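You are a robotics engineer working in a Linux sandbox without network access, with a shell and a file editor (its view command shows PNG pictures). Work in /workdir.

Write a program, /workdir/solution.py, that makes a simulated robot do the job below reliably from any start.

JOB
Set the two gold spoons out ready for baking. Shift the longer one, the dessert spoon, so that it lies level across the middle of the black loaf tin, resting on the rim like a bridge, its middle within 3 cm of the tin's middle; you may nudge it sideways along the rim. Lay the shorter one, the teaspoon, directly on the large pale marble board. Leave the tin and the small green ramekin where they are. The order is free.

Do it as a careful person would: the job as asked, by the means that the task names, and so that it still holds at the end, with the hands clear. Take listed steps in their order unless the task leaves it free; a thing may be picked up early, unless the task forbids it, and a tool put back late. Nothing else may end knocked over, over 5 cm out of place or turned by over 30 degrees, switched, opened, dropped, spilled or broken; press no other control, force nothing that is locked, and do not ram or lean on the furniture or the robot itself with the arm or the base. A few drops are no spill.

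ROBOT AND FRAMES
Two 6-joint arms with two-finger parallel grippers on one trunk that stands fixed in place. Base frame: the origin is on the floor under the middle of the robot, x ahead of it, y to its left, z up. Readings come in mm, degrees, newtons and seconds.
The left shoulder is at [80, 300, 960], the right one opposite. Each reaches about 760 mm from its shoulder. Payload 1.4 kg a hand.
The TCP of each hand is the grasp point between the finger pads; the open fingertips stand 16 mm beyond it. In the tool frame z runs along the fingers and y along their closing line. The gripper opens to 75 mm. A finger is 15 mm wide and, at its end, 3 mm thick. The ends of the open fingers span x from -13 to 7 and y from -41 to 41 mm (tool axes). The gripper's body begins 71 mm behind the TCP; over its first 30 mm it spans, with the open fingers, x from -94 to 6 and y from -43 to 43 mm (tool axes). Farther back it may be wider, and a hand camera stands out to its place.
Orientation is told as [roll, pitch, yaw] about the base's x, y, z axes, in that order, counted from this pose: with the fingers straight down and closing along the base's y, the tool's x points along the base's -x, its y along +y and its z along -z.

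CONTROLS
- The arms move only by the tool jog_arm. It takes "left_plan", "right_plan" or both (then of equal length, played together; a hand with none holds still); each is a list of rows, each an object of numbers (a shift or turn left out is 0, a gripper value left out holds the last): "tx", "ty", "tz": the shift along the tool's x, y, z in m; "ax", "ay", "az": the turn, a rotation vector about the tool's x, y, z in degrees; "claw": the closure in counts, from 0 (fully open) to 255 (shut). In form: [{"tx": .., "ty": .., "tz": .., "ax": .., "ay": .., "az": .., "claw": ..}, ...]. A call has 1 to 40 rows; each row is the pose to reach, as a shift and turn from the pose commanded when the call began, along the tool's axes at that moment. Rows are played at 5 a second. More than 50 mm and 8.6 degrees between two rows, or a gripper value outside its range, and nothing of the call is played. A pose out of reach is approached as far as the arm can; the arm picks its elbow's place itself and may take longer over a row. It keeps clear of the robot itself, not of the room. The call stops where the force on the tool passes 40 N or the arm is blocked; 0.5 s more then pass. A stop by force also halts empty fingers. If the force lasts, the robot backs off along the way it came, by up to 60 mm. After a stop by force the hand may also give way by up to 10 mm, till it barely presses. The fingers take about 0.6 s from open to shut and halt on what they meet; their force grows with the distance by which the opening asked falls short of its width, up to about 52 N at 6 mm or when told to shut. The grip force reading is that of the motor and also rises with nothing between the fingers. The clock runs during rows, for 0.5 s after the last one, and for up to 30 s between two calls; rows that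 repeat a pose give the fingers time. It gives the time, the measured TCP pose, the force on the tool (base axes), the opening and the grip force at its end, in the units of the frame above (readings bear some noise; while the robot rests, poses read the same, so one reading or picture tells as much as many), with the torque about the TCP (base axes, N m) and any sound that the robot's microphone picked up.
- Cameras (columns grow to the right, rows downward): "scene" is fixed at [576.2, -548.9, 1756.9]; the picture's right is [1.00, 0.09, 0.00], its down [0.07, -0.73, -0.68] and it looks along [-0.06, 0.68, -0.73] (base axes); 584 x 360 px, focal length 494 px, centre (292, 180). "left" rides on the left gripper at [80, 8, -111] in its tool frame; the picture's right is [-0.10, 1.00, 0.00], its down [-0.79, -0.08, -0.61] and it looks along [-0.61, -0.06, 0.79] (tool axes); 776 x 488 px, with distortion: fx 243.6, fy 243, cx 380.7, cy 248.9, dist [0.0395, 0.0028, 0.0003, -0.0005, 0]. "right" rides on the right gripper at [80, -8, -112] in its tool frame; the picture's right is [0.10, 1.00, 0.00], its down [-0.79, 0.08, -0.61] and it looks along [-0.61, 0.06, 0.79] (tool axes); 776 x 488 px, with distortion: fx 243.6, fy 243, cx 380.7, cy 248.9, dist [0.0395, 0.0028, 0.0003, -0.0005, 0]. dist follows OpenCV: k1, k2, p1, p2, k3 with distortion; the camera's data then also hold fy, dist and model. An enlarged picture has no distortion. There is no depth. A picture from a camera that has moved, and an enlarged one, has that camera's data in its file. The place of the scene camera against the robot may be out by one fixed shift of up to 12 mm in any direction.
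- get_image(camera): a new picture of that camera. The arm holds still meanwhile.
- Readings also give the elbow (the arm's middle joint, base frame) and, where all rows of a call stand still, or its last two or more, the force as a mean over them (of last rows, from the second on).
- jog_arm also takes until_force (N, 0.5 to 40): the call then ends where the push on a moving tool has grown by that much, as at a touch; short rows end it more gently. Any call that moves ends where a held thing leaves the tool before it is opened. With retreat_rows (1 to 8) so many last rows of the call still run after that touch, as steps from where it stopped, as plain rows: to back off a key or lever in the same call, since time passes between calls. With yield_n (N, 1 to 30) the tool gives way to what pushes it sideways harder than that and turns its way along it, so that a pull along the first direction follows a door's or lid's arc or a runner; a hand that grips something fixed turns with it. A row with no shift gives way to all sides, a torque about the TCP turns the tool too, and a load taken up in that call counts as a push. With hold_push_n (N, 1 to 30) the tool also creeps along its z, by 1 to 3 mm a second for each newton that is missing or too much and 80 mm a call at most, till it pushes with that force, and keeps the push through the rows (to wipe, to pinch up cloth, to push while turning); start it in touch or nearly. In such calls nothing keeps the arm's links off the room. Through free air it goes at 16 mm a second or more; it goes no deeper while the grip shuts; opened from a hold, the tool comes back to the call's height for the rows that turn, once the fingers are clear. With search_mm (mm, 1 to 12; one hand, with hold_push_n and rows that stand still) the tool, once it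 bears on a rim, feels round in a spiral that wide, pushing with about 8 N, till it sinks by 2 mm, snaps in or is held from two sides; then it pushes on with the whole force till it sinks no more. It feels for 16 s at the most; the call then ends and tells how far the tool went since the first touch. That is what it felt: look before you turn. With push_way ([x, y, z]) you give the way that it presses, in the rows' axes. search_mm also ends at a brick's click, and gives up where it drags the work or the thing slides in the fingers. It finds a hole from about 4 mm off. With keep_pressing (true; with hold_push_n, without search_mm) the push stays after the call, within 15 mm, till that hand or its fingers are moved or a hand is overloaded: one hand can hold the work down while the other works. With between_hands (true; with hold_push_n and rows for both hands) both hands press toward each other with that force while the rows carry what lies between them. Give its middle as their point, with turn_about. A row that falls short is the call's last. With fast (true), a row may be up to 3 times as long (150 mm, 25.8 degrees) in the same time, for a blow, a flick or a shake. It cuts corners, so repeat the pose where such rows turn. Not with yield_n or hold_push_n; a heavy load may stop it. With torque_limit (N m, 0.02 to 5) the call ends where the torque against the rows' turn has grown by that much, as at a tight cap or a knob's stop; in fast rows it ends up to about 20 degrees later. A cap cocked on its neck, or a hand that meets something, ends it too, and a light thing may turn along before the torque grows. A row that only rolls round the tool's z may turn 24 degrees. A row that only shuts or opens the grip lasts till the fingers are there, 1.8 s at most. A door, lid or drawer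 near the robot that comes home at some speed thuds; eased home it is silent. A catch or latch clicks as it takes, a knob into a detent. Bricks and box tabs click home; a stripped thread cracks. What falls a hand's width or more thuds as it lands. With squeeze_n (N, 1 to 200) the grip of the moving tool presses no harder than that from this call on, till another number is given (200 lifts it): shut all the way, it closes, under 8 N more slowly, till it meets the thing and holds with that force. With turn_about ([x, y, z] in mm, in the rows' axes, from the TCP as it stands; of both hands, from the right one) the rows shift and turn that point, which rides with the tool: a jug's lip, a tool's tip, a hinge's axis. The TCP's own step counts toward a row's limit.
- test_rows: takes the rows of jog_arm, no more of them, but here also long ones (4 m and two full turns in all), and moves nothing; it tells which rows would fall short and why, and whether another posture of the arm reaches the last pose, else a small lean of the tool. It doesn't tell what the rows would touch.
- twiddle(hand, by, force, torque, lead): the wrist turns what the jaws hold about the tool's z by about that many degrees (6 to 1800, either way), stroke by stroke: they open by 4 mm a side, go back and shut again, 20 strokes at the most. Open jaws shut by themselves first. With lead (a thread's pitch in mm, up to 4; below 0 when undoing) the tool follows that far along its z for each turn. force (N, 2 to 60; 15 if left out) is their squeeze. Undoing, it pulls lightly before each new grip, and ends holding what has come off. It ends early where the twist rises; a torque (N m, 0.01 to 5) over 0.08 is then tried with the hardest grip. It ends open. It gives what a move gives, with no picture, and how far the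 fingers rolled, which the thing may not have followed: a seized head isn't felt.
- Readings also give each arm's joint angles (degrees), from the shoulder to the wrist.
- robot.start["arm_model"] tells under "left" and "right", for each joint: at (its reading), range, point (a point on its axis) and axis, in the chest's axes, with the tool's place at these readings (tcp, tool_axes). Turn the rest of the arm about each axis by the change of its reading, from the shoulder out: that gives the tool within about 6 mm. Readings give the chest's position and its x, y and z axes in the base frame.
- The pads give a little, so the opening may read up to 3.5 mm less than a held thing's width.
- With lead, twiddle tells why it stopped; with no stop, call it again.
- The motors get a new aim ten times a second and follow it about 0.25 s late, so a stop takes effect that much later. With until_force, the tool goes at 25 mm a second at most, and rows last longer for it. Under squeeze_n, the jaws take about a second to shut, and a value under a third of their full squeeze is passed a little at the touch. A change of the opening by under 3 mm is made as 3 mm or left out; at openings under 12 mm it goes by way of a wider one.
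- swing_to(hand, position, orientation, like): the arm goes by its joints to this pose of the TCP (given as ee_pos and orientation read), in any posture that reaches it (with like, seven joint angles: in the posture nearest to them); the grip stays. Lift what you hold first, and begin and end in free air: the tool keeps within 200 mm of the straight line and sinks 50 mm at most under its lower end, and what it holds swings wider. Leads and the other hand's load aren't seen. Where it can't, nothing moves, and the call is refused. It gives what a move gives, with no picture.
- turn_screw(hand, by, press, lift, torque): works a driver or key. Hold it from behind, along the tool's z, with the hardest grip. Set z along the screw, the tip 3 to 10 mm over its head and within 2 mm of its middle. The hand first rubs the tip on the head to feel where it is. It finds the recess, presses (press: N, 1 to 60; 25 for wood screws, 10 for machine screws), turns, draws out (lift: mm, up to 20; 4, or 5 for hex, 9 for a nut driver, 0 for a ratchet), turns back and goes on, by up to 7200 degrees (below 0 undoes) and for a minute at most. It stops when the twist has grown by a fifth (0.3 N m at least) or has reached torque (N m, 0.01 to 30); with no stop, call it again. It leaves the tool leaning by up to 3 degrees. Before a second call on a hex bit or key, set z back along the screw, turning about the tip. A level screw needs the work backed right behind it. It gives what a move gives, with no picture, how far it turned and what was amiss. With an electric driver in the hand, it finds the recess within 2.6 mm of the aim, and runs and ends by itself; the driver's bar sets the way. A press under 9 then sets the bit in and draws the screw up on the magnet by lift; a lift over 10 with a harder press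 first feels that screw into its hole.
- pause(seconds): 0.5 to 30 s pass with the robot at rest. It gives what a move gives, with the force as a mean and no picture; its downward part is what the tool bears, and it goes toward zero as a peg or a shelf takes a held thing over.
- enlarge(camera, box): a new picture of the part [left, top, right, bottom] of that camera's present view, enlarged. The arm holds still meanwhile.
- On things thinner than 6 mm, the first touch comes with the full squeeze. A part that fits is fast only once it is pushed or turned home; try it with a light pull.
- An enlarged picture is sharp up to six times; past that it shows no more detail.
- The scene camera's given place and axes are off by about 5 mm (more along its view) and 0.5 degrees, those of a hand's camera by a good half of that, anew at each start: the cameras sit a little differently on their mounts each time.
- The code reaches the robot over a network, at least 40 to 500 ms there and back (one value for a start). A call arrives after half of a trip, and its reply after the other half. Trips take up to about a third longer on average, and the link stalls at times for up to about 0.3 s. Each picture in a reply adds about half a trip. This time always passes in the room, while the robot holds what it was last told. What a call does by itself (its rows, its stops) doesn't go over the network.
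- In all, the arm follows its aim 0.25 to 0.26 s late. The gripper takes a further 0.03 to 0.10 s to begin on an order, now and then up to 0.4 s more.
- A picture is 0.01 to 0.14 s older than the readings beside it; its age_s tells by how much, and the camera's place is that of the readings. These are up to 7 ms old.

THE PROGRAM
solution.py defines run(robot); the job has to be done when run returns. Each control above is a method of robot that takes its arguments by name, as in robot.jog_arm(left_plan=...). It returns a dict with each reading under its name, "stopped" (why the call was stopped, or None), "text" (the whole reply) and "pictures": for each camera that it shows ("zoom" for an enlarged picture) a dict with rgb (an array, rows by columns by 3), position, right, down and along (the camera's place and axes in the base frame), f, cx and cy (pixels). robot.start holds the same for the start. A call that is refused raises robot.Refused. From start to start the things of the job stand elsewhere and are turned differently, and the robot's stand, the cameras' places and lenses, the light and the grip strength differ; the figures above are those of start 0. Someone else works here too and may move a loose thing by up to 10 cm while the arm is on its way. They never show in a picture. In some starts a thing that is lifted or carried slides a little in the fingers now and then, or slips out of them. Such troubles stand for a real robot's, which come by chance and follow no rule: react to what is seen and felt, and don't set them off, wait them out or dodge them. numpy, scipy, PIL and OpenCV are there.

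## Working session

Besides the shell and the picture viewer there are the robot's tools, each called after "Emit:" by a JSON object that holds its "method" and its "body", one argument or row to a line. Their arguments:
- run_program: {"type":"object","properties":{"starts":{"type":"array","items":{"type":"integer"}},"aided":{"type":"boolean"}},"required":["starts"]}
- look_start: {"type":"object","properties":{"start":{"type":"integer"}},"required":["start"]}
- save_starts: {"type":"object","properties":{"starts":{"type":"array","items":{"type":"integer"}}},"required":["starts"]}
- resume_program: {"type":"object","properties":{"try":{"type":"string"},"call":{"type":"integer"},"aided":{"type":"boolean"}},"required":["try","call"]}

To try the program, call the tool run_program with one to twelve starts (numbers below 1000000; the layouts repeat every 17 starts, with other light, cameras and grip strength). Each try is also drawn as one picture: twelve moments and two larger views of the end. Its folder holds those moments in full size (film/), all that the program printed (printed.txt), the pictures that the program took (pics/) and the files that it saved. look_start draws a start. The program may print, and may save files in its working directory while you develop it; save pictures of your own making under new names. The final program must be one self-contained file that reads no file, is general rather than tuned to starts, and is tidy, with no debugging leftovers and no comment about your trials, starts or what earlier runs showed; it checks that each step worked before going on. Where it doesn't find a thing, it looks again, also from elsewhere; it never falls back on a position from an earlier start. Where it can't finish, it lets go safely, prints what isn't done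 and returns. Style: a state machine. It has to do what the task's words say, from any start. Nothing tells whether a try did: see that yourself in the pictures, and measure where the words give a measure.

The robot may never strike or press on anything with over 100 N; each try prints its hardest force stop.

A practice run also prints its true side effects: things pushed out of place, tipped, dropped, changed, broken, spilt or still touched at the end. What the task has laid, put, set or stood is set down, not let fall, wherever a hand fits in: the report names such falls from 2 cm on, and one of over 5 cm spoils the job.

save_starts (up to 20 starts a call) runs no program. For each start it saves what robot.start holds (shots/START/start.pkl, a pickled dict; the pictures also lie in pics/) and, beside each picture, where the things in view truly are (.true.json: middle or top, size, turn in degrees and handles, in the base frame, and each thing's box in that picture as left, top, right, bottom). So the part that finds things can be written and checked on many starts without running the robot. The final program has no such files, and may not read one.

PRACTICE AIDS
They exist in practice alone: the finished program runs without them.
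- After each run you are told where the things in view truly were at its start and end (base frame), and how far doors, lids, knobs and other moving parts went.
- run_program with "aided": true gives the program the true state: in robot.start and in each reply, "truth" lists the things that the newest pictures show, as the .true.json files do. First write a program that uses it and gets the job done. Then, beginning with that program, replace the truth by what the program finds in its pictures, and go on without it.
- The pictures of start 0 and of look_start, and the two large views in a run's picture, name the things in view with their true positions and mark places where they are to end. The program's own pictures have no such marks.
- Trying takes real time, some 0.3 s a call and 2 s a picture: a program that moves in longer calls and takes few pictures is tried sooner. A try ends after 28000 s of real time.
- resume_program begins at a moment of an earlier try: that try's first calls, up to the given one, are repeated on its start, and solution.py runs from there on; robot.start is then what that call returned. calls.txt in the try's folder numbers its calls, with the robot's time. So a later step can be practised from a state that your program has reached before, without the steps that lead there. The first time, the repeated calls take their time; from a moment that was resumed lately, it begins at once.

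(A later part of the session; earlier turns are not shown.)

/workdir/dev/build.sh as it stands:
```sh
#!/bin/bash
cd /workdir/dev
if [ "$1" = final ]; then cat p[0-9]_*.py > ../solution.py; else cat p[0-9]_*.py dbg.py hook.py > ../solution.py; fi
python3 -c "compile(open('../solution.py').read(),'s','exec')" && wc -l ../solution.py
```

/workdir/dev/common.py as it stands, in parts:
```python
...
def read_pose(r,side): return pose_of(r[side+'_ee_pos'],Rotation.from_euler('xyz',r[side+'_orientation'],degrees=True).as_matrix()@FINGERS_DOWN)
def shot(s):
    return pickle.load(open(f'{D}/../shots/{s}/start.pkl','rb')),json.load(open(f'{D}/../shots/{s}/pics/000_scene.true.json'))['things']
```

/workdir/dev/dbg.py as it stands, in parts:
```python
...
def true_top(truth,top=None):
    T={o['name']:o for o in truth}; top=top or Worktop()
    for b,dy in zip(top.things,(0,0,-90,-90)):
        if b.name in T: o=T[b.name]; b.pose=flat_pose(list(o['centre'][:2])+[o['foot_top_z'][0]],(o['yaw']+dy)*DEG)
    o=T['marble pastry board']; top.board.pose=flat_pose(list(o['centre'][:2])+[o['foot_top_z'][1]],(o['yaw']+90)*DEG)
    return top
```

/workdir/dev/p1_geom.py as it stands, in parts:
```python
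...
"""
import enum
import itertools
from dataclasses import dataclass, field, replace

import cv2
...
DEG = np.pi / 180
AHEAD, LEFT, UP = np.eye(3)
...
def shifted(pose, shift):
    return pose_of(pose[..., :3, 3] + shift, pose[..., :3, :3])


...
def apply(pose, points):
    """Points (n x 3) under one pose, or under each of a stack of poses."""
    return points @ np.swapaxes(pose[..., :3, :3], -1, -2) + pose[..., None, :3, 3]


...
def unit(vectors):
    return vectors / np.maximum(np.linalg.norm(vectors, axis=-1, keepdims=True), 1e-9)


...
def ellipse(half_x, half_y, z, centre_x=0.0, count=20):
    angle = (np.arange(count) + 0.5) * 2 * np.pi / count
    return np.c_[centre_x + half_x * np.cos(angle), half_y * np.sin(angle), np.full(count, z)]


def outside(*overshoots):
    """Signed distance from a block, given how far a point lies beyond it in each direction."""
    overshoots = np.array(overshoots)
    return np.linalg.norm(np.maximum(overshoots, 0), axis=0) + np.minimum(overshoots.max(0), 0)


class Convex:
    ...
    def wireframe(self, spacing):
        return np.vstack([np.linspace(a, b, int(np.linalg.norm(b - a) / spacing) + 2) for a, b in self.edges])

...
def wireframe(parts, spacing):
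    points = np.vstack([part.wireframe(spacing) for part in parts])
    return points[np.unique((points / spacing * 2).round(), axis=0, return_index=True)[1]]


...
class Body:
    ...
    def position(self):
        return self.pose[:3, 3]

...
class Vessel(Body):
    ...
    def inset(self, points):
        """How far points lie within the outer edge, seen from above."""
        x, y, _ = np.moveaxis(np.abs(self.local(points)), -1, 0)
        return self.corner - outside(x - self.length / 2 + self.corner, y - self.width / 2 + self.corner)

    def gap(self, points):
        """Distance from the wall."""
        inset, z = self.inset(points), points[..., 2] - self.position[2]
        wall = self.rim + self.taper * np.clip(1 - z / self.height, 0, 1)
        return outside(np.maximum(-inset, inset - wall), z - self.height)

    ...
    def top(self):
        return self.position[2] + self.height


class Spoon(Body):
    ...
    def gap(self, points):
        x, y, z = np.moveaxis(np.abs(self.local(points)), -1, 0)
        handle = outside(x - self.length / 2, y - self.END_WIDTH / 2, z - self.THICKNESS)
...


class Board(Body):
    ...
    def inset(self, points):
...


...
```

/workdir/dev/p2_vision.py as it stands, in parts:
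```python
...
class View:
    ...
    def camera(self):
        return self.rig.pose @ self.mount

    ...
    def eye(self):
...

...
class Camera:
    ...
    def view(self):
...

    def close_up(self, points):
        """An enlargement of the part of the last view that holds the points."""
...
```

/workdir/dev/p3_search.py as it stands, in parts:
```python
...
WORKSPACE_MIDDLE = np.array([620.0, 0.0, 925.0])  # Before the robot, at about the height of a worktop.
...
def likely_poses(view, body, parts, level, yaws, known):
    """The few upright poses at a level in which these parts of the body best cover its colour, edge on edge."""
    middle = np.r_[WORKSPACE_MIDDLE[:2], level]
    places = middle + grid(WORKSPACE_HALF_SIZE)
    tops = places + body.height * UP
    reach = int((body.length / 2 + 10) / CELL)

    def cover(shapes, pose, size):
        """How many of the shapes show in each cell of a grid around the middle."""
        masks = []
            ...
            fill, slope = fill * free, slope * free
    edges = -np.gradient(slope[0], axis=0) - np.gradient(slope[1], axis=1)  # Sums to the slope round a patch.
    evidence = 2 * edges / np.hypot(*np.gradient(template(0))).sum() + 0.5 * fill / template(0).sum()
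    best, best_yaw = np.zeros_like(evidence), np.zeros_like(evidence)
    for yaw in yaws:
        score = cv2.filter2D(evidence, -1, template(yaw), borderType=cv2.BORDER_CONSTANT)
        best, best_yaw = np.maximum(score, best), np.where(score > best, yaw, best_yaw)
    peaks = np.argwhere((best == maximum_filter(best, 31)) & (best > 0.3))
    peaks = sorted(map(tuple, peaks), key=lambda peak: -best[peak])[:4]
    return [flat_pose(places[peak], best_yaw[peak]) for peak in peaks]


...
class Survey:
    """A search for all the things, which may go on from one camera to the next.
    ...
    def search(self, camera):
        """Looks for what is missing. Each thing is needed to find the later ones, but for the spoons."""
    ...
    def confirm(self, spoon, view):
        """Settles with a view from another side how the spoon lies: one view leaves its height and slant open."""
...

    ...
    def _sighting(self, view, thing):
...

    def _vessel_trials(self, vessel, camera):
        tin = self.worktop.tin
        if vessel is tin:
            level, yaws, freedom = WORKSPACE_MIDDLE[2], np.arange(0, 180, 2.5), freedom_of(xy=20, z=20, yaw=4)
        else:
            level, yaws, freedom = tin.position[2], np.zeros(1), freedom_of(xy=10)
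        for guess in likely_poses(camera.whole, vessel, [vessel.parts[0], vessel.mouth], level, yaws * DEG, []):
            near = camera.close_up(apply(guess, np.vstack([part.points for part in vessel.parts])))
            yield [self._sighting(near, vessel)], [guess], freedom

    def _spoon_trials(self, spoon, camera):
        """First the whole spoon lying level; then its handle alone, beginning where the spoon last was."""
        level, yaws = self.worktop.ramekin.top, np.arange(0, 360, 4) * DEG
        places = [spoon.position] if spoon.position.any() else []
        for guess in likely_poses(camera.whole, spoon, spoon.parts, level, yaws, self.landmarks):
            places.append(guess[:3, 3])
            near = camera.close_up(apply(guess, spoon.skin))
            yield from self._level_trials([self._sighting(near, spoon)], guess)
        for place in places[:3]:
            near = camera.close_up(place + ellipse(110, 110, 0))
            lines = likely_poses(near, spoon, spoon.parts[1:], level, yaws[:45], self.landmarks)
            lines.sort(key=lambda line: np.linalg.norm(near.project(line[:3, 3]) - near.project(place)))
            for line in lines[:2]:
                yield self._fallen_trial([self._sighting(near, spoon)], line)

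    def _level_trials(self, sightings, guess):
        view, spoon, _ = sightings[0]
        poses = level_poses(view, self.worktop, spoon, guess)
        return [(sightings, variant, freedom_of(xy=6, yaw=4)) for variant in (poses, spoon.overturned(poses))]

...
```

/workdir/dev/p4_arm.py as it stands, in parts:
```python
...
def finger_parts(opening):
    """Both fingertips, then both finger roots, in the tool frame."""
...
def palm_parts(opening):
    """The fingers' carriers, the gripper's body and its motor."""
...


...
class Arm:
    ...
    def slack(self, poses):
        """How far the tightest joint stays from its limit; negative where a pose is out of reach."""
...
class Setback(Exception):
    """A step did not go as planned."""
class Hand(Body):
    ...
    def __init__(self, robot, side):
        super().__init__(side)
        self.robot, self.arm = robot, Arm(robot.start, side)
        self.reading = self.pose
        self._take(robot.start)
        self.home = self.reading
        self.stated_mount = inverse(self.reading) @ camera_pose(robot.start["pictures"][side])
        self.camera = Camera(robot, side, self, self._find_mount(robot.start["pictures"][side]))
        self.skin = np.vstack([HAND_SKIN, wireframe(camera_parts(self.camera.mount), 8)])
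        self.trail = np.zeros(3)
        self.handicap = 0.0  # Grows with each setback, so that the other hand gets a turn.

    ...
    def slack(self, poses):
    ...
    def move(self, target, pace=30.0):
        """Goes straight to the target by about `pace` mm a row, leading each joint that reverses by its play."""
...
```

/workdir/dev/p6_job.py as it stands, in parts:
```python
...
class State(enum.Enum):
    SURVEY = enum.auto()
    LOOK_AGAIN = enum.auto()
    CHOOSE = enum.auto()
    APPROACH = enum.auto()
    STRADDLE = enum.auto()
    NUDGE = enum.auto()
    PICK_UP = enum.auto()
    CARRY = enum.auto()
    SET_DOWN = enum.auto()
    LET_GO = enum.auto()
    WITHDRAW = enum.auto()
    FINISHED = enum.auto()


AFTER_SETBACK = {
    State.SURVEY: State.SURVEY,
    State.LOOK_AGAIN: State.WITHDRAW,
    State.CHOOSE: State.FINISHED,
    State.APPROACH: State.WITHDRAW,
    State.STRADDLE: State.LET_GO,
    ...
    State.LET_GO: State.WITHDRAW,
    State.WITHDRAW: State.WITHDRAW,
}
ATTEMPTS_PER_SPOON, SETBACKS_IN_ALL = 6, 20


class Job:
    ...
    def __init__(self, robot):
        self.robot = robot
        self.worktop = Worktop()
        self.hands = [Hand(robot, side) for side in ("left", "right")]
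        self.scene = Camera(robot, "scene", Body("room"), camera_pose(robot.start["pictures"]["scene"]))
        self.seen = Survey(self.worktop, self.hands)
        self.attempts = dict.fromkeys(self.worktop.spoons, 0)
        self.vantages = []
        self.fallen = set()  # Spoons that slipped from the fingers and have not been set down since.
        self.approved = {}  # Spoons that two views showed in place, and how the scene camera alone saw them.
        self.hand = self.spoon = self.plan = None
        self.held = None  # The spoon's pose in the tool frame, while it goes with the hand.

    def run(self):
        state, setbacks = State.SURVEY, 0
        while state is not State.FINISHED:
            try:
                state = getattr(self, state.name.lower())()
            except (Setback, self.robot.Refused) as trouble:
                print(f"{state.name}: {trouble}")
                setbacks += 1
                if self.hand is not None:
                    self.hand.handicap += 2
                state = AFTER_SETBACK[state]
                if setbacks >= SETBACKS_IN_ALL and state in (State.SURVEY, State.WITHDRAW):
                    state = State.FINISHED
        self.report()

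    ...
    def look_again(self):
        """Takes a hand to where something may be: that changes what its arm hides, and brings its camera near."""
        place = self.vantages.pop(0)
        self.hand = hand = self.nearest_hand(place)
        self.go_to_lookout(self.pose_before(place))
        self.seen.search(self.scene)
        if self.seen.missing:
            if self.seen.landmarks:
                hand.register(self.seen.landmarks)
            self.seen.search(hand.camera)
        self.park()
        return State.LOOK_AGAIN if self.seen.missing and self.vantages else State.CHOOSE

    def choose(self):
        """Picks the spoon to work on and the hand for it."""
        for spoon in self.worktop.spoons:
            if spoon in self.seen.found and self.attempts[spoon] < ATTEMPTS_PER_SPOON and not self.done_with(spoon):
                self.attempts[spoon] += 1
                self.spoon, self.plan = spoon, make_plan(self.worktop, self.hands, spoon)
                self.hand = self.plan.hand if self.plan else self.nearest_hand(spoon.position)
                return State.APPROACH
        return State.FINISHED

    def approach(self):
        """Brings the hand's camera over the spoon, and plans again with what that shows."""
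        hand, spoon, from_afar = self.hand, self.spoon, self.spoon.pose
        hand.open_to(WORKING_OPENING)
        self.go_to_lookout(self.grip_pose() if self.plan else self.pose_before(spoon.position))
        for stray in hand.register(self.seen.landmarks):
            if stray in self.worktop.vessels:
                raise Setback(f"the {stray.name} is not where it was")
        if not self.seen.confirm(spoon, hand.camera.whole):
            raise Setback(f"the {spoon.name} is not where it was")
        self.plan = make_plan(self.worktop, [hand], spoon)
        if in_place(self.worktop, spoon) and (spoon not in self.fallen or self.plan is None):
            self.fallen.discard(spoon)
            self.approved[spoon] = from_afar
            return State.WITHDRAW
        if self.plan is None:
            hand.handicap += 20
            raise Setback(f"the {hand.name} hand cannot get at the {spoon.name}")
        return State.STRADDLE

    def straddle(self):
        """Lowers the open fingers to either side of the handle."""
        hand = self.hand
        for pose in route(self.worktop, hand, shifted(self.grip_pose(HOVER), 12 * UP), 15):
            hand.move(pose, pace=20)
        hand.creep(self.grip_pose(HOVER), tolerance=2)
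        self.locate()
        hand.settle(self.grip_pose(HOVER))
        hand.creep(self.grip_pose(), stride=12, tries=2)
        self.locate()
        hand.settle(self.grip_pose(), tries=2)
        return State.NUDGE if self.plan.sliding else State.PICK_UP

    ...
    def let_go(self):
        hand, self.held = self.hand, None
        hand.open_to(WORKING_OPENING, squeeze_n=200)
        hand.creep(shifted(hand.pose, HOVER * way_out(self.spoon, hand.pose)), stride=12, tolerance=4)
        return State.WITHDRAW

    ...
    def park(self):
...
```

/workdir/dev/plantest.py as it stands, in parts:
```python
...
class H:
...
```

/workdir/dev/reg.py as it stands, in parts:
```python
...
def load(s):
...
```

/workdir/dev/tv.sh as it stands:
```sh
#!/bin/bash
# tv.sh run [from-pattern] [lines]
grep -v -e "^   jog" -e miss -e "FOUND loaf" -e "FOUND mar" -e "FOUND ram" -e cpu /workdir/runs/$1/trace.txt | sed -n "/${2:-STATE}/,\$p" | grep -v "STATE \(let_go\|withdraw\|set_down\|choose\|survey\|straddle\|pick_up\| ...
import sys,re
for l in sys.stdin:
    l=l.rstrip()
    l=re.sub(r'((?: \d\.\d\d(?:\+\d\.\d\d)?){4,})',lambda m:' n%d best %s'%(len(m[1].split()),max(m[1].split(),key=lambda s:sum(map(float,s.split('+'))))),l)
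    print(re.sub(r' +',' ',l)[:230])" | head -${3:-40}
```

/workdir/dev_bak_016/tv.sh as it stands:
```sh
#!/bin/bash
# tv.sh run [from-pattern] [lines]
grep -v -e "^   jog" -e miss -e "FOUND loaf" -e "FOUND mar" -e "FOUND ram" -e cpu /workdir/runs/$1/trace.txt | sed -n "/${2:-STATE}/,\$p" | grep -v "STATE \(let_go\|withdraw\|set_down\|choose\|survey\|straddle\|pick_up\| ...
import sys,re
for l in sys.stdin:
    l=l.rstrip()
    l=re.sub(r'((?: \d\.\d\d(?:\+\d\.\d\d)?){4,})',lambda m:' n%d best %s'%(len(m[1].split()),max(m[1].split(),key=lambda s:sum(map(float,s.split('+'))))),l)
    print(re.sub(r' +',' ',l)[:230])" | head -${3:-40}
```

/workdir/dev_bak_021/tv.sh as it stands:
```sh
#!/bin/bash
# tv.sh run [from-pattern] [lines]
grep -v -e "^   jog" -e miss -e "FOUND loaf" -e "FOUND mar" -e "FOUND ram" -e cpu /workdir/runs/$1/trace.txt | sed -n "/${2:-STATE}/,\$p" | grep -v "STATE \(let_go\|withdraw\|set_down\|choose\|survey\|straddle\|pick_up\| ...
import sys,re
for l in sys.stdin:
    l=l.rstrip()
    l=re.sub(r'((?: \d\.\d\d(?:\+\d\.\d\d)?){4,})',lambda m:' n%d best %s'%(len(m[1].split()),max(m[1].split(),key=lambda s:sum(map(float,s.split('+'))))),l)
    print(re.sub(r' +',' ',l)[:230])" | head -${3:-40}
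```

View /workdir/runs/025_start987654/film.png

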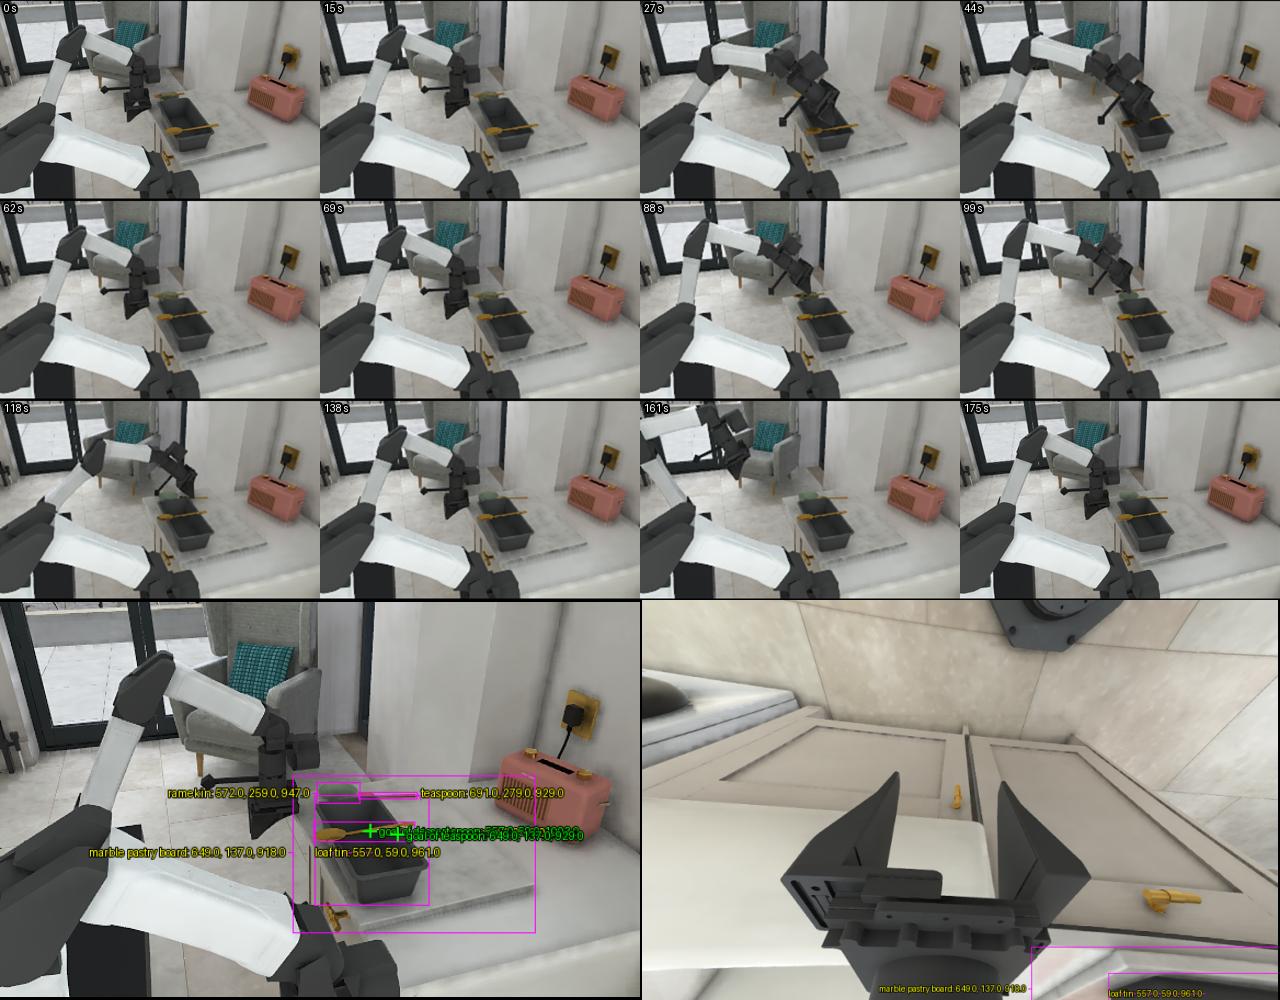

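```bash
cd /workdir/dev; for s in 987654 224; do echo == $s; ./tv.sh 025_start$s STATE 60 | cut -c1-190 | grep -v LOOK; done; echo; grep -v -e FOUND -e cpu ../runs/025_start987654/trace.txt | tail -32 | cut -c1-170; python3 - <<'E'
import pickle
L=pickle.load(open('/workdir/runs/025_start987654/log.pkl','rb'))
for k in('left_ee_pos','left_orientation','left_force','right_ee_pos','left_joint angles'): print(k,L[0][2][k],[c for c in L if c[0]=='jog_arm'][-1][2][k])
E
```

```text
== 987654
 SEARCH 0 scene loa 0.85 | ram 0.84 | des 0.95 | tea 0.67 0.82
 FOUND dessert spoon [557. -20.1 995.2] yaw -1.8 pitch -0.0 roll -0
 FOUND teaspoon [572.5 266. 967.2] yaw -1.5 pitch -0.0 roll -0
 plan dessert spoon left cost 2.0 tilt 50 roll -6 along 1 goal [560.9 63.4 995.2] -1 0 margin -19
STATE approach call 6
 REG 1 err [-1.8 10.1 -4. ] [ 3.4 0.5 -2.4] 0.90/227 0.70/10 0.90/68 1.00/13
 CONFIRM 2 True des 0.96+0.76 dessert spoon [557. -20.2 995.2] yaw -1.7 pitch 0.0 roll -0
 plan dessert spoon left cost 2.0 tilt 47 roll -12 along -4 goal [560.9 63.4 995.2] -1 0 margin -19
 SEARCH 5 scene loa 0.85 | ram 0.85 | des 0.94 | tea 0.67 0.82
 FOUND dessert spoon [554.3 63.8 995.4] yaw -0.7 pitch 0.0 roll -0
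 FOUND teaspoon [572.4 265.6 967.4] yaw -1.5 pitch -0.0 roll -0
 plan teaspoon left cost 4.1 tilt 50 roll -7 along -2 goal [689.3 289. 925.4] -13 0 margin 44
STATE approach call 43
 REG 6 err [-3.5 8.2 -3.2] [ 2.4 0.5 -1.3] 0.97/118 0.99/80 0.71/38 0.98/42
 CONFIRM 7 True tea 0.70+0.00 0.67+0.00 0.82+0.79 teaspoon [572.4 265.5 967.4] yaw -1.3 pitch 0.0 roll -0
 plan teaspoon left cost 4.2 tilt 50 roll -7 along -2 goal [689.3 289. 925.4] -13 0 margin 44
 SEARCH 12 scene loa 0.84 | ram 0.90 | des 0.93 | tea n24 best 0.91
 FOUND dessert spoon [554.3 64. 995.3] yaw -0.6 pitch 0.0 roll -0
 FOUND teaspoon [685.6 274.5 931.6] yaw -31.3 pitch -9.7 roll -3
 plan teaspoon left cost 8.1 tilt 41 roll 7 along 10 goal [689.4 289.2 925.3] -19 -10 margin 39
STATE approach call 89
 REG 13 err [ 0.2 7.2 -4.5] [ 1.8 -0.1 -1.7] 0.74/131 0.93/95 0.89/35 0.19/47
 CONFIRM 14 True tea 0.92+0.61 teaspoon [691.1 284.7 925.3] yaw -13.4 pitch -0.0 roll -0
 plan teaspoon left cost 4.0 tilt 50 roll 0 along -2 goal [689.4 289.2 925.3] -13 0 margin 44
 SEARCH 15 scene loa 0.83 | ram 0.90 | des 0.94 | tea n24 best 0.91
 FOUND dessert spoon [554.4 64.1 995.2] yaw -0.7 pitch 0.0 roll -0
 FOUND teaspoon [688.8 281.3 927.4] yaw -27.7 pitch -7.8 roll -3
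== 224
 SEARCH 0 scene loa 0.85 | ram 0.84 | des 0.94 | tea 0.78
 FOUND dessert spoon [588.6 -77.6 992.1] yaw -150.2 pitch -0.0 roll 0
 FOUND teaspoon [ 721.8 -330.7 964.1] yaw -150.4 pitch -0.0 roll -0
 plan dessert spoon right cost 1.1 tilt -47 roll 6 along -10 goal [ 627.7 -153. 992.1] -150 0 margin -21
STATE approach call 6
 REG 1 err [ 9. -10.4 -9.4] [ 0.4 2.2 -1.3] 0.90/228 1.00/2 0.93/80 0.62/13
 CONFIRM 2 True des 0.94+0.82 dessert spoon [588.6 -77.7 992.1] yaw -150.2 pitch -0.0 roll 0
 plan dessert spoon right cost 0.9 tilt -47 roll 0 along -11 goal [ 627.7 -153. 992.1] -150 0 margin -21
 SEARCH 5 scene loa 0.81 | ram 0.81 | des 0.93 | tea 0.78
 FOUND dessert spoon [ 631.3 -150.4 991.9] yaw -150.2 pitch -0.0 roll -0
 FOUND teaspoon [ 722.1 -330.7 963.9] yaw -150.4 pitch -0.0 roll -0
 plan teaspoon right cost 8.1 tilt -56 roll 21 along -2 goal [ 588.4 -349.9 921.9] -150 0 margin 50
STATE approach call 43
 REG 6 err [ 7.2 -8.6 -11.5] [ 2.4 1.7 -1.5] 1.00/128 0.97/89 0.84/49 0.71/48
 CONFIRM 7 True tea n20 best 0.89+0.72 teaspoon [ 719.8 -330.6 965.7] yaw -150.4 pitch -0.7 roll -3
 plan teaspoon right cost 6.0 tilt -56 roll 14 along 4 goal [ 588.4 -349.9 921.9] -150 0 margin 50
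 SEARCH 12 scene loa 0.81 | ram 0.86 | des 0.93 | tea n116 best 0.43
 FOUND dessert spoon [ 631.6 -150.4 991.6] yaw -150.2 pitch -0.0 roll -0
STATE look_again call 94
 SEARCH 13 scene tea n98 best 0.69
 FOUND dessert spoon [ 631.6 -150.4 991.6] yaw -150.2 pitch -0.0 roll -0
 FOUND teaspoon [ 590.2 -347.2 921.6] yaw -149.1 pitch 0.0 roll -0

STATE withdraw call 75
   jog 121.7 l 1 pos [680.1 291.9 967.4] w 20.0 F [-7.2 -0.2 -1.3]   
        miss [0.  0.  0.1] [ 0.1 -0.   0.1] of 0
   jog 123.9 l 7 pos [ 613.   294.2 1077.8] w 20.0 F [ 0.7  0.5 -1.7]   
        miss [ 0.8  1.4 -2.6] [-0.1  0.4  0.4] of 132
   jog 125.0 l 1 pos [ 613.   293.5 1078.4] w 20.0 F [6.1 0.7 2.3]   
        miss [ 0.8  0.7 -2. ] [0.  0.3 0.1] of 3
   jog 128.1 l 11 pos [ 287.9  303.7 1084.5] w 20.0 F [2. 1. 2.]   
        miss [-2.2  3.6  4.1] [-0.2 -1.2 -0.6] of 325
   jog 130.5 l 8 pos [394.5 300.3 879.5] w 20.0 F [-6.6 -0.4 -0.7]   
        miss [-3.6  0.1 -6.1] [0.2 0.6 0.2] of 227
STATE survey call 80
 SEARCH 12 scene loa 0.84 | ram 0.90 | des 0.93 | tea 0.71 0.73 0.16 0.15 0.14 0.23 0.89 0.89 0.91 0.91 0.91 0.90 0.46 0.44 0.45 0.48 0.51 0.51 0.85 0.85 0.83 0.88 0.89 0
STATE choose call 89
  plan teaspoon left cost 8.1 tilt 41 roll 7 along 10 goal [689.4 289.2 925.3] -19 -10 margin 39
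STATE approach call 89
   jog 147.1 l 3 pos [395.5 300.3 879.4] w 20.0 F [-4.   0.1 -0.1]   
   jog 149.5 l 8 pos [ 291.5  301.2 1079.5] w 20.0 F [2.2 0.1 1. ]   
        miss [ 1.4  1.1 -0.8] [ 0.3  0.1 -0. ] of 227
   jog 152.6 l 11 pos [ 604.2  274.9 1081.3] w 20.0 F [-10.2  -0.3  -6.3]   
        miss [ 0.6 -1.5  1. ] [-0.1 -0.2  0.5] of 313
 REG 13 err [ 0.2  7.2 -4.5] [ 1.8 -0.1 -1.7] 0.74/131 0.93/95 0.89/35 0.19/47
 CONFIRM 14 True tea 0.92+0.61 teaspoon [691.1 284.7 925.3] yaw -13.4 pitch -0.0 roll -0
  plan teaspoon left cost 4.0 tilt 50 roll 0 along -2 goal [689.4 289.2 925.3] -13 0 margin 44
STATE withdraw call 93
   jog 160.8 l 11 pos [ 287.1  301.  1080.5] w 20.0 F [-0.6  1.2 -1.1]   
        miss [-3.   0.9  0.2] [-0.  -0.4 -0.7] of 315
   jog 163.3 l 8 pos [395.8 301.8 877.7] w 20.0 F [-5.7  0.6  0. ]   
        miss [-2.3  1.6 -7.9] [0.1 0.4 0.4] of 224
STATE survey call 95
 SEARCH 15 scene loa 0.83 | ram 0.90 | des 0.94 | tea 0.71 0.73 0.15 0.15 0.14 0.23 0.89 0.89 0.91 0.91 0.91 0.90 0.42 0.44 0.43 0.50 0.48 0.51 0.85 0.85 0.84 0.89 0.88 0
STATE choose call 104
left_ee_pos [398.1, 300.2, 885.6] [395.8, 301.8, 877.7]
left_orientation [0.5, -0.3, -0.5] [0.6, 0.1, -0.1]
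left_force [-0.9, -0.4, 0.2] [-5.7, 0.6, 0.0]
right_ee_pos [306.1, -302.3, 884.3] [306.2, -302.4, 884.3]
left_joint angles [0.2, 26.7, 0.0, 93.1, 59.9, 90.5, -0.2] [0.0, 27.0, 0.0, 94.5, 58.5, 90.6, -0.1]
```

```bash
cd /workdir/dev; cat > parktest.py <<'E'
from plantest import *
def room(top,pose,skin):
    p=apply(pose,skin); b=top.board; z=p[:,2]-b.position[2]
    slab=outside(-b.inset(p),np.maximum(z,-z-50))
    return round(slab.min()),round(top.gap(p).min())
for s in range(17):
    st,tr=shot(s); top=true_top(tr); out=[]
    for k in('left','right'):
        h=H(st,k); home=read_pose(st,k); o=unit((home[:3,3]-h.arm.pivot)*(AHEAD+LEFT)); skin=wireframe(finger_parts(75)+palm_parts(75),4)
        new=shifted(home,20*UP-45*o)
        out.append(f"{k} {home[:3,3].round()} start {room(top,home,skin)} new {room(top,new,skin)} slack {h.arm.slack(new)/DEG:.0f}")
    print(s,*out,sep=' | ')
E
python3 parktest.py; ./tv.sh 025_start231 "SEARCH 12" 60 | grep -v "FOUND dess" | cut -c1-170
```

```text
0 | left [398. 298. 885.] start (18, 27) new (66, 55) slack 28 | right [ 307. -300.  884.] start (147, 215) new (172, 225) slack 30
1 | left [394. 301. 888.] start (34, 121) new (66, 123) slack 26 | right [ 397. -301.  884.] start (66, 33) new (106, 57) slack 27
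2 | left [398. 297. 886.] start (13, 34) new (52, 52) slack 27 | right [ 307. -302.  884.] start (92, 127) new (100, 154) slack 30
3 | left [ 236.  463. 1035.] start (500, 502) new (499, 497) slack -5 | right [ 293. -378.  885.] start (36, 227) new (69, 240) slack 30
4 | left [307. 300. 885.] start (53, 112) new (86, 132) slack 30 | right [ 397. -302.  884.] start (77, 44) new (116, 62) slack 28
5 | left [398. 299. 885.] start (12, 10) new (47, 39) slack 28 | right [ 306. -298.  884.] start (141, 201) new (152, 213) slack 30
6 | left [307. 302. 885.] start (46, 104) new (80, 125) slack 30 | right [ 397. -302.  884.] start (93, 55) new (131, 73) slack 28
7 | left [398. 304. 886.] start (70, 123) new (87, 146) slack 28 | right [ 306. -300.  885.] start (161, 91) new (206, 118) slack 30
8 | left [396. 303. 885.] start (51, 136) new (67, 141) slack 27 | right [ 306. -300.  884.] start (58, 62) new (103, 77) slack 30
9 | left [397. 297. 886.] start (10, 56) new (34, 91) slack 27 | right [ 306. -300.  885.] start (185, 123) new (229, 141) slack 30
10 | left [396. 300. 884.] start (23, 35) new (72, 64) slack 28 | right [ 307. -300.  885.] start (184, 212) new (194, 231) slack 30
11 | left [397. 297. 885.] start (14, 27) new (58, 57) slack 27 | right [ 306. -302.  884.] start (167, 197) new (215, 208) slack 30
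12 | left [294. 379. 885.] start (27, 84) new (57, 120) slack 30 | right [ 394. -301.  885.] start (293, 188) new (325, 199) slack 27
13 | left [397. 298. 885.] start (16, 21) new (63, 51) slack 28 | right [ 305. -301.  884.] start (144, 175) new (152, 199) slack 30
14 | left [396. 300. 887.] start (12, 72) new (39, 96) slack 27 | right [ 306. -300.  885.] start (146, 114) new (193, 129) slack 30
15 | left [398. 298. 885.] start (37, 126) new (71, 131) slack 28 | right [ 396. -303.  884.] start (95, 54) new (132, 85) slack 27
16 | left [295. 247. 889.] start (135, 157) new (178, 196) slack 28 | right [ 308. -300.  884.] start (12, 184) new (38, 196) slack 30
 SEARCH 12 scene loa 0.89 | ram 0.87 | des 0.89 | tea n36 best 0.34
STATE look_again call 85
 SEARCH 13 scene tea n74 best 0.56
 FOUND teaspoon [557.7 295. 952.3] yaw -76.8 pitch -29.5 roll -179
 plan teaspoon left cost 14.4 tilt 23 roll 7 along -13 goal [729.7 271.4 923.8] -17 -30 margin 38
STATE approach call 93
 REG 14 err [-3.2 -5.6 0.2] [ 0.3 -3.3 -1.2] 0.90/113 0.97/74 0.86/37 0.00/32
 CONFIRM 15 False tea n20 best 0.22+0.00 teaspoon [557.7 295. 952.3] yaw -76.8 pitch -29.5 roll -179
 SETBACK the teaspoon is not where it was
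 SEARCH 16 scene loa 0.87 | ram 0.89 | des 0.89 | tea n36 best 0.37
STATE look_again call 105
 SEARCH 17 scene tea n74 best 0.53
 FOUND teaspoon [557.7 295.2 952.3] yaw -76.7 pitch -29.6 roll -179
 plan teaspoon left cost 16.2 tilt 23 roll 14 along -13 goal [542.7 272.4 923.6] -101 0 margin 20
STATE approach call 113
 REG 18 err [-3.4 -6. 0.1] [ 0.3 -3.4 -1.1] 0.94/110 0.97/76 0.86/36 0.00/34
 CONFIRM 19 False tea n20 best 0.22+0.00 teaspoon [557.7 295.2 952.3] yaw -76.7 pitch -29.6 roll -179
 SETBACK the teaspoon is not where it was
 SEARCH 20 scene loa 0.88 | ram 0.85 | des 0.89 | tea n36 best 0.33
STATE look_again call 125
 SEARCH 21 scene tea n56 best 0.36
 REG 22 err [-3.3 -8.2 -1.8] [ 0.2 -2.8 -0.9] 0.93/121 0.95/78 1.00/51
 SEARCH 23 left tea n98 best 0.47
STATE look_again call 142
 SEARCH 24 scene tea n36 best 0.37
 REG 25 err [-3.4 -6.4 2.5] [-0.1 -1.9 -2.1] 0.92/176 0.88/73 0.83/41
 SEARCH 26 left tea n114 best 0.32
STATE look_again call 156
 SEARCH 27 scene
 REG 28 err [ -5.3 -16.6 -15.6] [-1.1 6.6 -0.5] 0.94/93 0.00/0 0.76/34
 SEARCH 29 right tea n116 best 0.42
STATE look_again call 171
 SEARCH 30 scene tea n36 best 0.35
 REG 31 err [-1.6 -5.6 0.8] [-0. -2.2 -1.9] 0.88/181 0.88/80 0.81/58
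 SEARCH 32 left tea n114 best 0.57
 FOUND teaspoon [616.7 309.6 931. ] yaw 7.0 pitch 17.9 roll -63
STATE approach call 185
 REG 33 err [ -4.3 -10.3 -1.7] [ 0.4 -3. -0.4] 0.95/111 0.95/81 1.00/45 0.41/27
 CONFIRM 34 True tea n20 best 0.77+0.63 teaspoon [599.1 317.3 921.8] yaw -2.5 pitch 1.2 roll -5
 plan teaspoon left cost 36.4 tilt 44 roll -26 along -8 goal [599.6 319. 923.8] -14 0 margin 14
 SEARCH 35 scene loa 0.88 | ram 0.87 | des 0.90 | tea n76 best 0.35
STATE look_again call 199
 SEARCH 36 scene tea n74 best 0.53
 FOUND teaspoon [557.7 295.1 952.3] yaw -76.7 pitch -29.6 roll -180
 plan teaspoon left cost 18.2 tilt 23 roll 14 along -13 goal [542.7 272.3 923.7] -101 0 margin 20
```

```bash
cd /workdir/dev; rm -rf ../dev_bak_024; cp -r /workdir/dev /workdir/dev_bak_024; python3 - <<'E'
def edit(f,*pairs):
    s=open(f).read()
    for a,b in pairs:
        assert s.count(a)==1,(f,a)
        s=s.replace(a,b)
    open(f,'w').write(s)
edit('p3_search.py',
('"""The few upright poses at a level in which these parts of the body best cover its colour, edge on edge."""',
 '"""Upright poses at a level in which these parts of the body cover its colour, edge on edge; best first."""'),
('''    peaks = sorted(map(tuple, peaks), key=lambda peak: -best[peak])[:4]
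''','''    peaks = sorted(map(tuple, peaks), key=lambda peak: -best[peak])
'''),
('level, yaws * DEG, []):','level, yaws * DEG, [])[:4]:'),
('''        """First the whole spoon lying level; then its handle alone, beginning where the spoon last was."""
        level, yaws = self.worktop.ramekin.top, np.arange(0, 360, 4) * DEG
        places = [spoon.position] if spoon.position.any() else []
        for guess in likely_poses(camera.whole, spoon, spoon.parts, level, yaws, self.landmarks):
            places.append(guess[:3, 3])
            near = camera.close_up(apply(guess, spoon.skin))
            yield from self._level_trials([self._sighting(near, spoon)], guess)
        for place in places[:3]:
            near = camera.close_up(place + ellipse(110, 110, 0))
            lines = likely_poses(near, spoon, spoon.parts[1:], level, yaws[:45], self.landmarks)
''','''        """First the whole spoon lying level, then its handle alone; both begin where the spoon last was."""
        guesses = [spoon.pose] if spoon.position.any() else []
        guesses += self._spoon_guesses(camera.whole, spoon, spoon.parts, 360)
        for guess in guesses:
            near = camera.close_up(apply(guess, spoon.skin))
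            yield from self._level_trials([self._sighting(near, spoon)], guess)
        for place in (guess[:3, 3] for guess in guesses[:3]):
            near = camera.close_up(place + ellipse(110, 110, 0))
            lines = self._spoon_guesses(near, spoon, spoon.parts[1:], 180)
'''),
('''    def _level_trials(self, sightings, guess):''','''    def _spoon_guesses(self, view, spoon, parts, sweep):
        """Likely poses on or beside the board. A close view is for a spoon that lies low, hidden from afar."""
        board, rim = self.worktop.board, self.worktop.ramekin.top
        level = rim if view.eye[2] > rim + 300 else board.position[2]
        poses = likely_poses(view, spoon, parts, level, np.arange(0, sweep, 4) * DEG, self.landmarks)
        return [pose for pose in poses if board.inset(pose[:3, 3]) > -120][:4]

    def _level_trials(self, sightings, guess):'''),
)
edit('p4_arm.py',
('''        self.home = self.reading
''','''        self.outward = unit((self.position - self.arm.pivot) * (AHEAD + LEFT))
        self.home = shifted(self.reading, 20 * UP - 45 * self.outward)  # Drawn back from the worktop's edge.
'''))
edit('p1_geom.py',('import enum\nimport itertools\n','import enum\nimport itertools\nfrom collections import Counter\n'))
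edit('p6_job.py',
('''    WITHDRAW = enum.auto()
''','''    WITHDRAW = enum.auto()
    BACK_OFF = enum.auto()
'''),
('''    State.WITHDRAW: State.WITHDRAW,
}
ATTEMPTS_PER_SPOON, SETBACKS_IN_ALL = 6, 20
''','''    State.WITHDRAW: State.BACK_OFF,
    State.BACK_OFF: State.WITHDRAW,
}
ATTEMPTS_PER_SPOON, SEARCH_ROUNDS, RETRIES = 6, 5, 4
'''),
('''        self.vantages = []
''','''        self.vantages, self.search_rounds = [], 0
        self.last_near = {}  # Each spoon's pose as a hand's camera last showed it, or as a hand left it.
'''),
('''        state, setbacks = State.SURVEY, 0
''','''        state, setbacks = State.SURVEY, Counter()
'''),
('''                setbacks += 1
''','''                setbacks[state] += 1
'''),
('''                state = AFTER_SETBACK[state]
                if setbacks >= SETBACKS_IN_ALL and state in (State.SURVEY, State.WITHDRAW):
                    state = State.FINISHED
''','''                stuck = state in (State.SURVEY, State.WITHDRAW) and setbacks[state] > RETRIES
                state = State.FINISHED if stuck else AFTER_SETBACK[state]
'''),
('''        self.seen = Survey(self.worktop, self.hands)
        self.seen.search(self.scene)
        if not self.seen.missing:
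            return State.CHOOSE
        places = [body.position for body in self.seen.missing + self.worktop.vessels if body.position.any()]
        places += [WORKSPACE_MIDDLE + side * 150 * LEFT for side in (-1, 1)]
        self.vantages = [place for k, place in enumerate(places)
                         if all(np.linalg.norm(place - earlier) > 80 for earlier in places[:k])]
        return State.LOOK_AGAIN
''','''        for spoon, pose in self.last_near.items():
            spoon.pose = pose
        self.seen = Survey(self.worktop, self.hands)
        self.seen.search(self.scene)
        if self.seen.missing and not self.vantages and self.search_rounds < SEARCH_ROUNDS:
            self.search_rounds += 1
            places = [body.position for body in self.seen.missing + self.worktop.vessels if body.position.any()]
            places += [WORKSPACE_MIDDLE + side * 150 * LEFT for side in (-1, 1)]
            self.vantages = [place for k, place in enumerate(places)
                             if all(np.linalg.norm(place - earlier) > 80 for earlier in places[:k])]
        return State.LOOK_AGAIN if self.seen.missing and self.vantages else State.CHOOSE
'''),
('''        """Picks the spoon to work on and the hand for it."""
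''','''        """Picks the spoon to work on and the hand for it."""
        self.vantages = []
'''),
('''        if not self.seen.confirm(spoon, hand.camera.whole):
            raise Setback(f"the {spoon.name} is not where it was")
''','''        if not self.seen.confirm(spoon, hand.camera.whole):
            self.seen.found.remove(spoon)
            self.seen.search(hand.camera)
            if spoon in self.seen.found:
                self.last_near[spoon] = spoon.pose
            raise Setback(f"the {spoon.name} is not where it was")
        self.last_near[spoon] = spoon.pose
'''),
('''        hand, self.held = self.hand, None
''','''        hand, self.held = self.hand, None
        self.last_near[self.spoon] = self.spoon.pose
'''),
('''        self.park()
        return State.SURVEY
''','''        self.park()
        return State.SURVEY

    def back_off(self):
        """Rises a little, when the planned way out has failed."""
        self.hand.move(shifted(self.hand.pose, 30 * UP), pace=10)
        return State.WITHDRAW
'''),
('''        hand = self.hand
        outward = unit((hand.home[:3, 3] - hand.arm.pivot) * (AHEAD + LEFT))
        position = (hand.arm.pivot + 230 * outward) * (AHEAD + LEFT) + self.cruising_height * UP
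''','''        outward = self.hand.outward
        position = (self.hand.arm.pivot + 230 * outward) * (AHEAD + LEFT) + self.cruising_height * UP
'''),
)
E
grep -n "home" p6_job.py; ./build.sh; awk 'length>120' p[0-9]_*.py
```

```text
223:        if distance(hand.reading, hand.home) > 60 and hand.position[2] < self.cruising_height - 25:
243:        """Over the hand's home and drawn in, clear of the worktop."""
283:        if distance(hand.pose, hand.home) > 60:
285:            hand.move(hand.home)
1589 ../solution.py
```

Emit:
{"method": "run_program", "body": {
  "starts": [231,224,987654,4001,230,237]
}}

```text
start 231: the program ran to its end; ended at 127 s after 88 calls; force stops 0; side effects: none; picture: runs/026_start231/film.png
truly, at the start (base frame, mm): dessert spoon middle [528.0, -10.0, 999.0], turned 76.0 degrees; loaf tin middle [548.0, 73.0, 961.0], turned 76.0 degrees; teaspoon middle [605.0, 265.0, 972.0], turned 77.0 degrees; marble pastry board middle [654.0, 130.0, 918.0], turned -10.0 degrees; ramekin middle [604.0, 265.0, 947.0], turned -14.0 degrees; dishwasher door middle [549.0, 85.0, 524.0], turned to 0.0 degrees (shut 0.0, open 88.0)
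truly, at the end (base frame, mm): dessert spoon middle [547.0, 74.0, 999.0], turned 77.0 degrees; loaf tin middle [548.0, 73.0, 961.0], turned 76.0 degrees; teaspoon middle [602.0, 325.0, 929.0], turned 87.0 degrees; marble pastry board middle [654.0, 130.0, 918.0], turned -11.0 degrees; ramekin middle [604.0, 265.0, 947.0], turned -13.0 degrees
truly, parts that move: dishwasher door turns from 0 (shut) to 88 (open) degrees: 0 at the start, 0 to 0 on the way, 0 at the end; radio volume knob turns from 0 (shut) to 210 (open) degrees: 0 at the start, 0 to 0 on the way, 0 at the end; radio tuning knob turns from 0 (shut) to 240 (open) degrees: 0 at the start, 0 to 0 on the way, 0 at the end
Done: the dessert spoon lies across the middle of the tin.
Done: the teaspoon lies on the board.

start 224: the program ran to its end; ended at 226 s after 136 calls; force stops 0; side effects: none; picture: runs/026_start224/film.png
truly, at the start (base frame, mm): dessert spoon middle [578.0, -72.0, 999.0], turned -60.0 degrees; loaf tin middle [621.0, -145.0, 961.0], turned -60.0 degrees; teaspoon middle [713.0, -323.0, 972.0], turned -60.0 degrees; marble pastry board middle [583.0, -260.0, 918.0], turned -147.0 degrees; dishwasher door middle [505.0, -365.0, 524.0], turned to 0.0 degrees (shut 0.0, open 88.0); ramekin middle [713.0, -323.0, 947.0], turned -150.0 degrees
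truly, at the end (base frame, mm): dessert spoon middle [621.0, -145.0, 999.0], turned -60.0 degrees; loaf tin middle [621.0, -145.0, 961.0], turned -60.0 degrees; teaspoon middle [587.0, -347.0, 929.0], turned -62.0 degrees; marble pastry board middle [583.0, -260.0, 918.0], turned -147.0 degrees
truly, parts that move: dishwasher door turns from 0 (shut) to 88 (open) degrees: 0 at the start, 0 to 0 on the way, 0 at the end; radio volume knob turns from 0 (shut) to 210 (open) degrees: 0 at the start, 0 to 0 on the way, 0 at the end; radio tuning knob turns from 0 (shut) to 240 (open) degrees: 0 at the start, 0 to 0 on the way, 0 at the end
Done: the dessert spoon lies across the middle of the tin.
Done: the teaspoon lies on the board.

start 987654: the program ran to its end; ended at 145 s after 89 calls; force stops 0; side effects: none; picture: runs/026_start987654/film.png
truly, at the start (base frame, mm): dessert spoon middle [556.0, -26.0, 999.0], turned 89.0 degrees; loaf tin middle [557.0, 59.0, 961.0], turned 89.0 degrees; teaspoon middle [572.0, 259.0, 972.0], turned 89.0 degrees; marble pastry board middle [649.0, 137.0, 918.0], turned 2.0 degrees; ramekin middle [572.0, 259.0, 947.0], turned -1.0 degrees
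truly, at the end (base frame, mm): dessert spoon middle [555.0, 57.0, 999.0], turned 89.0 degrees; loaf tin middle [557.0, 59.0, 961.0], turned 89.0 degrees; teaspoon middle [693.0, 285.0, 929.0], turned 77.0 degrees; marble pastry board middle [649.0, 137.0, 918.0], turned 2.0 degrees; ramekin middle [572.0, 259.0, 947.0], turned -1.0 degrees
truly, parts that move: radio volume knob turns from 0 (shut) to 210 (open) degrees: 0 at the start, 0 to 0 on the way, 0 at the end; radio tuning knob turns from 0 (shut) to 240 (open) degrees: 0 at the start, 0 to 0 on the way, 0 at the end
Done: the dessert spoon lies across the middle of the tin.
Done: the teaspoon lies on the board.

start 4001: the program ran to its end; ended at 140 s after 84 calls; force stops 0; side effects: none; picture: runs/026_start4001/film.png
truly, at the start (base frame, mm): dessert spoon middle [608.0, -136.0, 999.0], turned 127.0 degrees; loaf tin middle [557.0, -68.0, 961.0], turned 127.0 degrees; teaspoon middle [446.0, 98.0, 972.0], turned 127.0 degrees; marble pastry board middle [581.0, 49.0, 918.0], turned 40.0 degrees; ramekin middle [445.0, 98.0, 947.0], turned 37.0 degrees; radio volume knob middle [700.0, 314.0, 1042.0], turned to 0.0 degrees (shut 0.0, open 210.0); dishwasher door middle [505.0, -82.0, 524.0], turned to 0.0 degrees (shut 0.0, open 88.0)
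truly, at the end (base frame, mm): dessert spoon middle [553.0, -68.0, 999.0], turned 126.0 degrees; loaf tin middle [557.0, -68.0, 961.0], turned 127.0 degrees; teaspoon middle [519.0, 195.0, 929.0], turned 114.0 degrees; marble pastry board middle [581.0, 49.0, 918.0], turned 40.0 degrees; ramekin middle [445.0, 98.0, 947.0], turned 37.0 degrees
truly, parts that move: radio volume knob turns from 0 (shut) to 210 (open) degrees: 0 at the start, 0 to 0 on the way, 0 at the end; dishwasher door turns from 0 (shut) to 88 (open) degrees: 0 at the start, 0 to 0 on the way, 0 at the end; radio tuning knob turns from 0 (shut) to 240 (open) degrees: 0 at the start, 0 to 0 on the way, 0 at the end
Done: the dessert spoon lies across the middle of the tin.
Done: the teaspoon lies on the board.

start 230: the program ran to its end; ended at 123 s after 85 calls; force stops 0; side effects: none; picture: runs/026_start230/film.png
truly, at the start (base frame, mm): dessert spoon middle [621.0, -116.0, 999.0], turned 105.0 degrees; loaf tin middle [598.0, -34.0, 961.0], turned 105.0 degrees; teaspoon middle [554.0, 161.0, 972.0], turned 106.0 degrees; marble pastry board middle [663.0, 67.0, 918.0], turned 18.0 degrees; ramekin middle [554.0, 161.0, 947.0], turned 16.0 degrees
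truly, at the end (base frame, mm): dessert spoon middle [597.0, -36.0, 999.0], turned 105.0 degrees; loaf tin middle [598.0, -34.0, 961.0], turned 105.0 degrees; teaspoon middle [664.0, 227.0, 929.0], turned 91.0 degrees; marble pastry board middle [663.0, 67.0, 918.0], turned 18.0 degrees; ramekin middle [554.0, 161.0, 947.0], turned 15.0 degrees
truly, parts that move: radio tuning knob turns from 0 (shut) to 240 (open) degrees: 0 at the start, 0 to 0 on the way, 0 at the end; radio volume knob turns from 0 (shut) to 210 (open) degrees: 0 at the start, 0 to 0 on the way, 0 at the end
Done: the dessert spoon lies across the middle of the tin.
Done: the teaspoon lies on the board.

start 237: the program ran to its end; ended at 153 s after 88 calls; force stops 0; side effects: none; picture: runs/026_start237/film.png
truly, at the start (base frame, mm): dessert spoon middle [495.0, 12.0, 999.0], turned -43.0 degrees; loaf tin middle [558.0, -45.0, 961.0], turned -43.0 degrees; teaspoon middle [698.0, -188.0, 972.0], turned -43.0 degrees; marble pastry board middle [556.0, -165.0, 918.0], turned -130.0 degrees; ramekin middle [698.0, -188.0, 947.0], turned -132.0 degrees; dishwasher door middle [505.0, -294.0, 524.0], turned to 0.0 degrees (shut 0.0, open 88.0)
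truly, at the end (base frame, mm): dessert spoon middle [557.0, -44.0, 999.0], turned -43.0 degrees; loaf tin middle [558.0, -45.0, 961.0], turned -43.0 degrees; teaspoon middle [578.0, -247.0, 929.0], turned -42.0 degrees; marble pastry board middle [556.0, -165.0, 918.0], turned -130.0 degrees
truly, parts that move: dishwasher door turns from 0 (shut) to 88 (open) degrees: 0 at the start, 0 to 0 on the way, 0 at the end; radio volume knob turns from 0 (shut) to 210 (open) degrees: 0 at the start, 0 to 0 on the way, 0 at the end; radio tuning knob turns from 0 (shut) to 240 (open) degrees: 0 at the start, 0 to 0 on the way, 0 at the end
Done: the dessert spoon lies across the middle of the tin.
Done: the teaspoon lies on the board.
```

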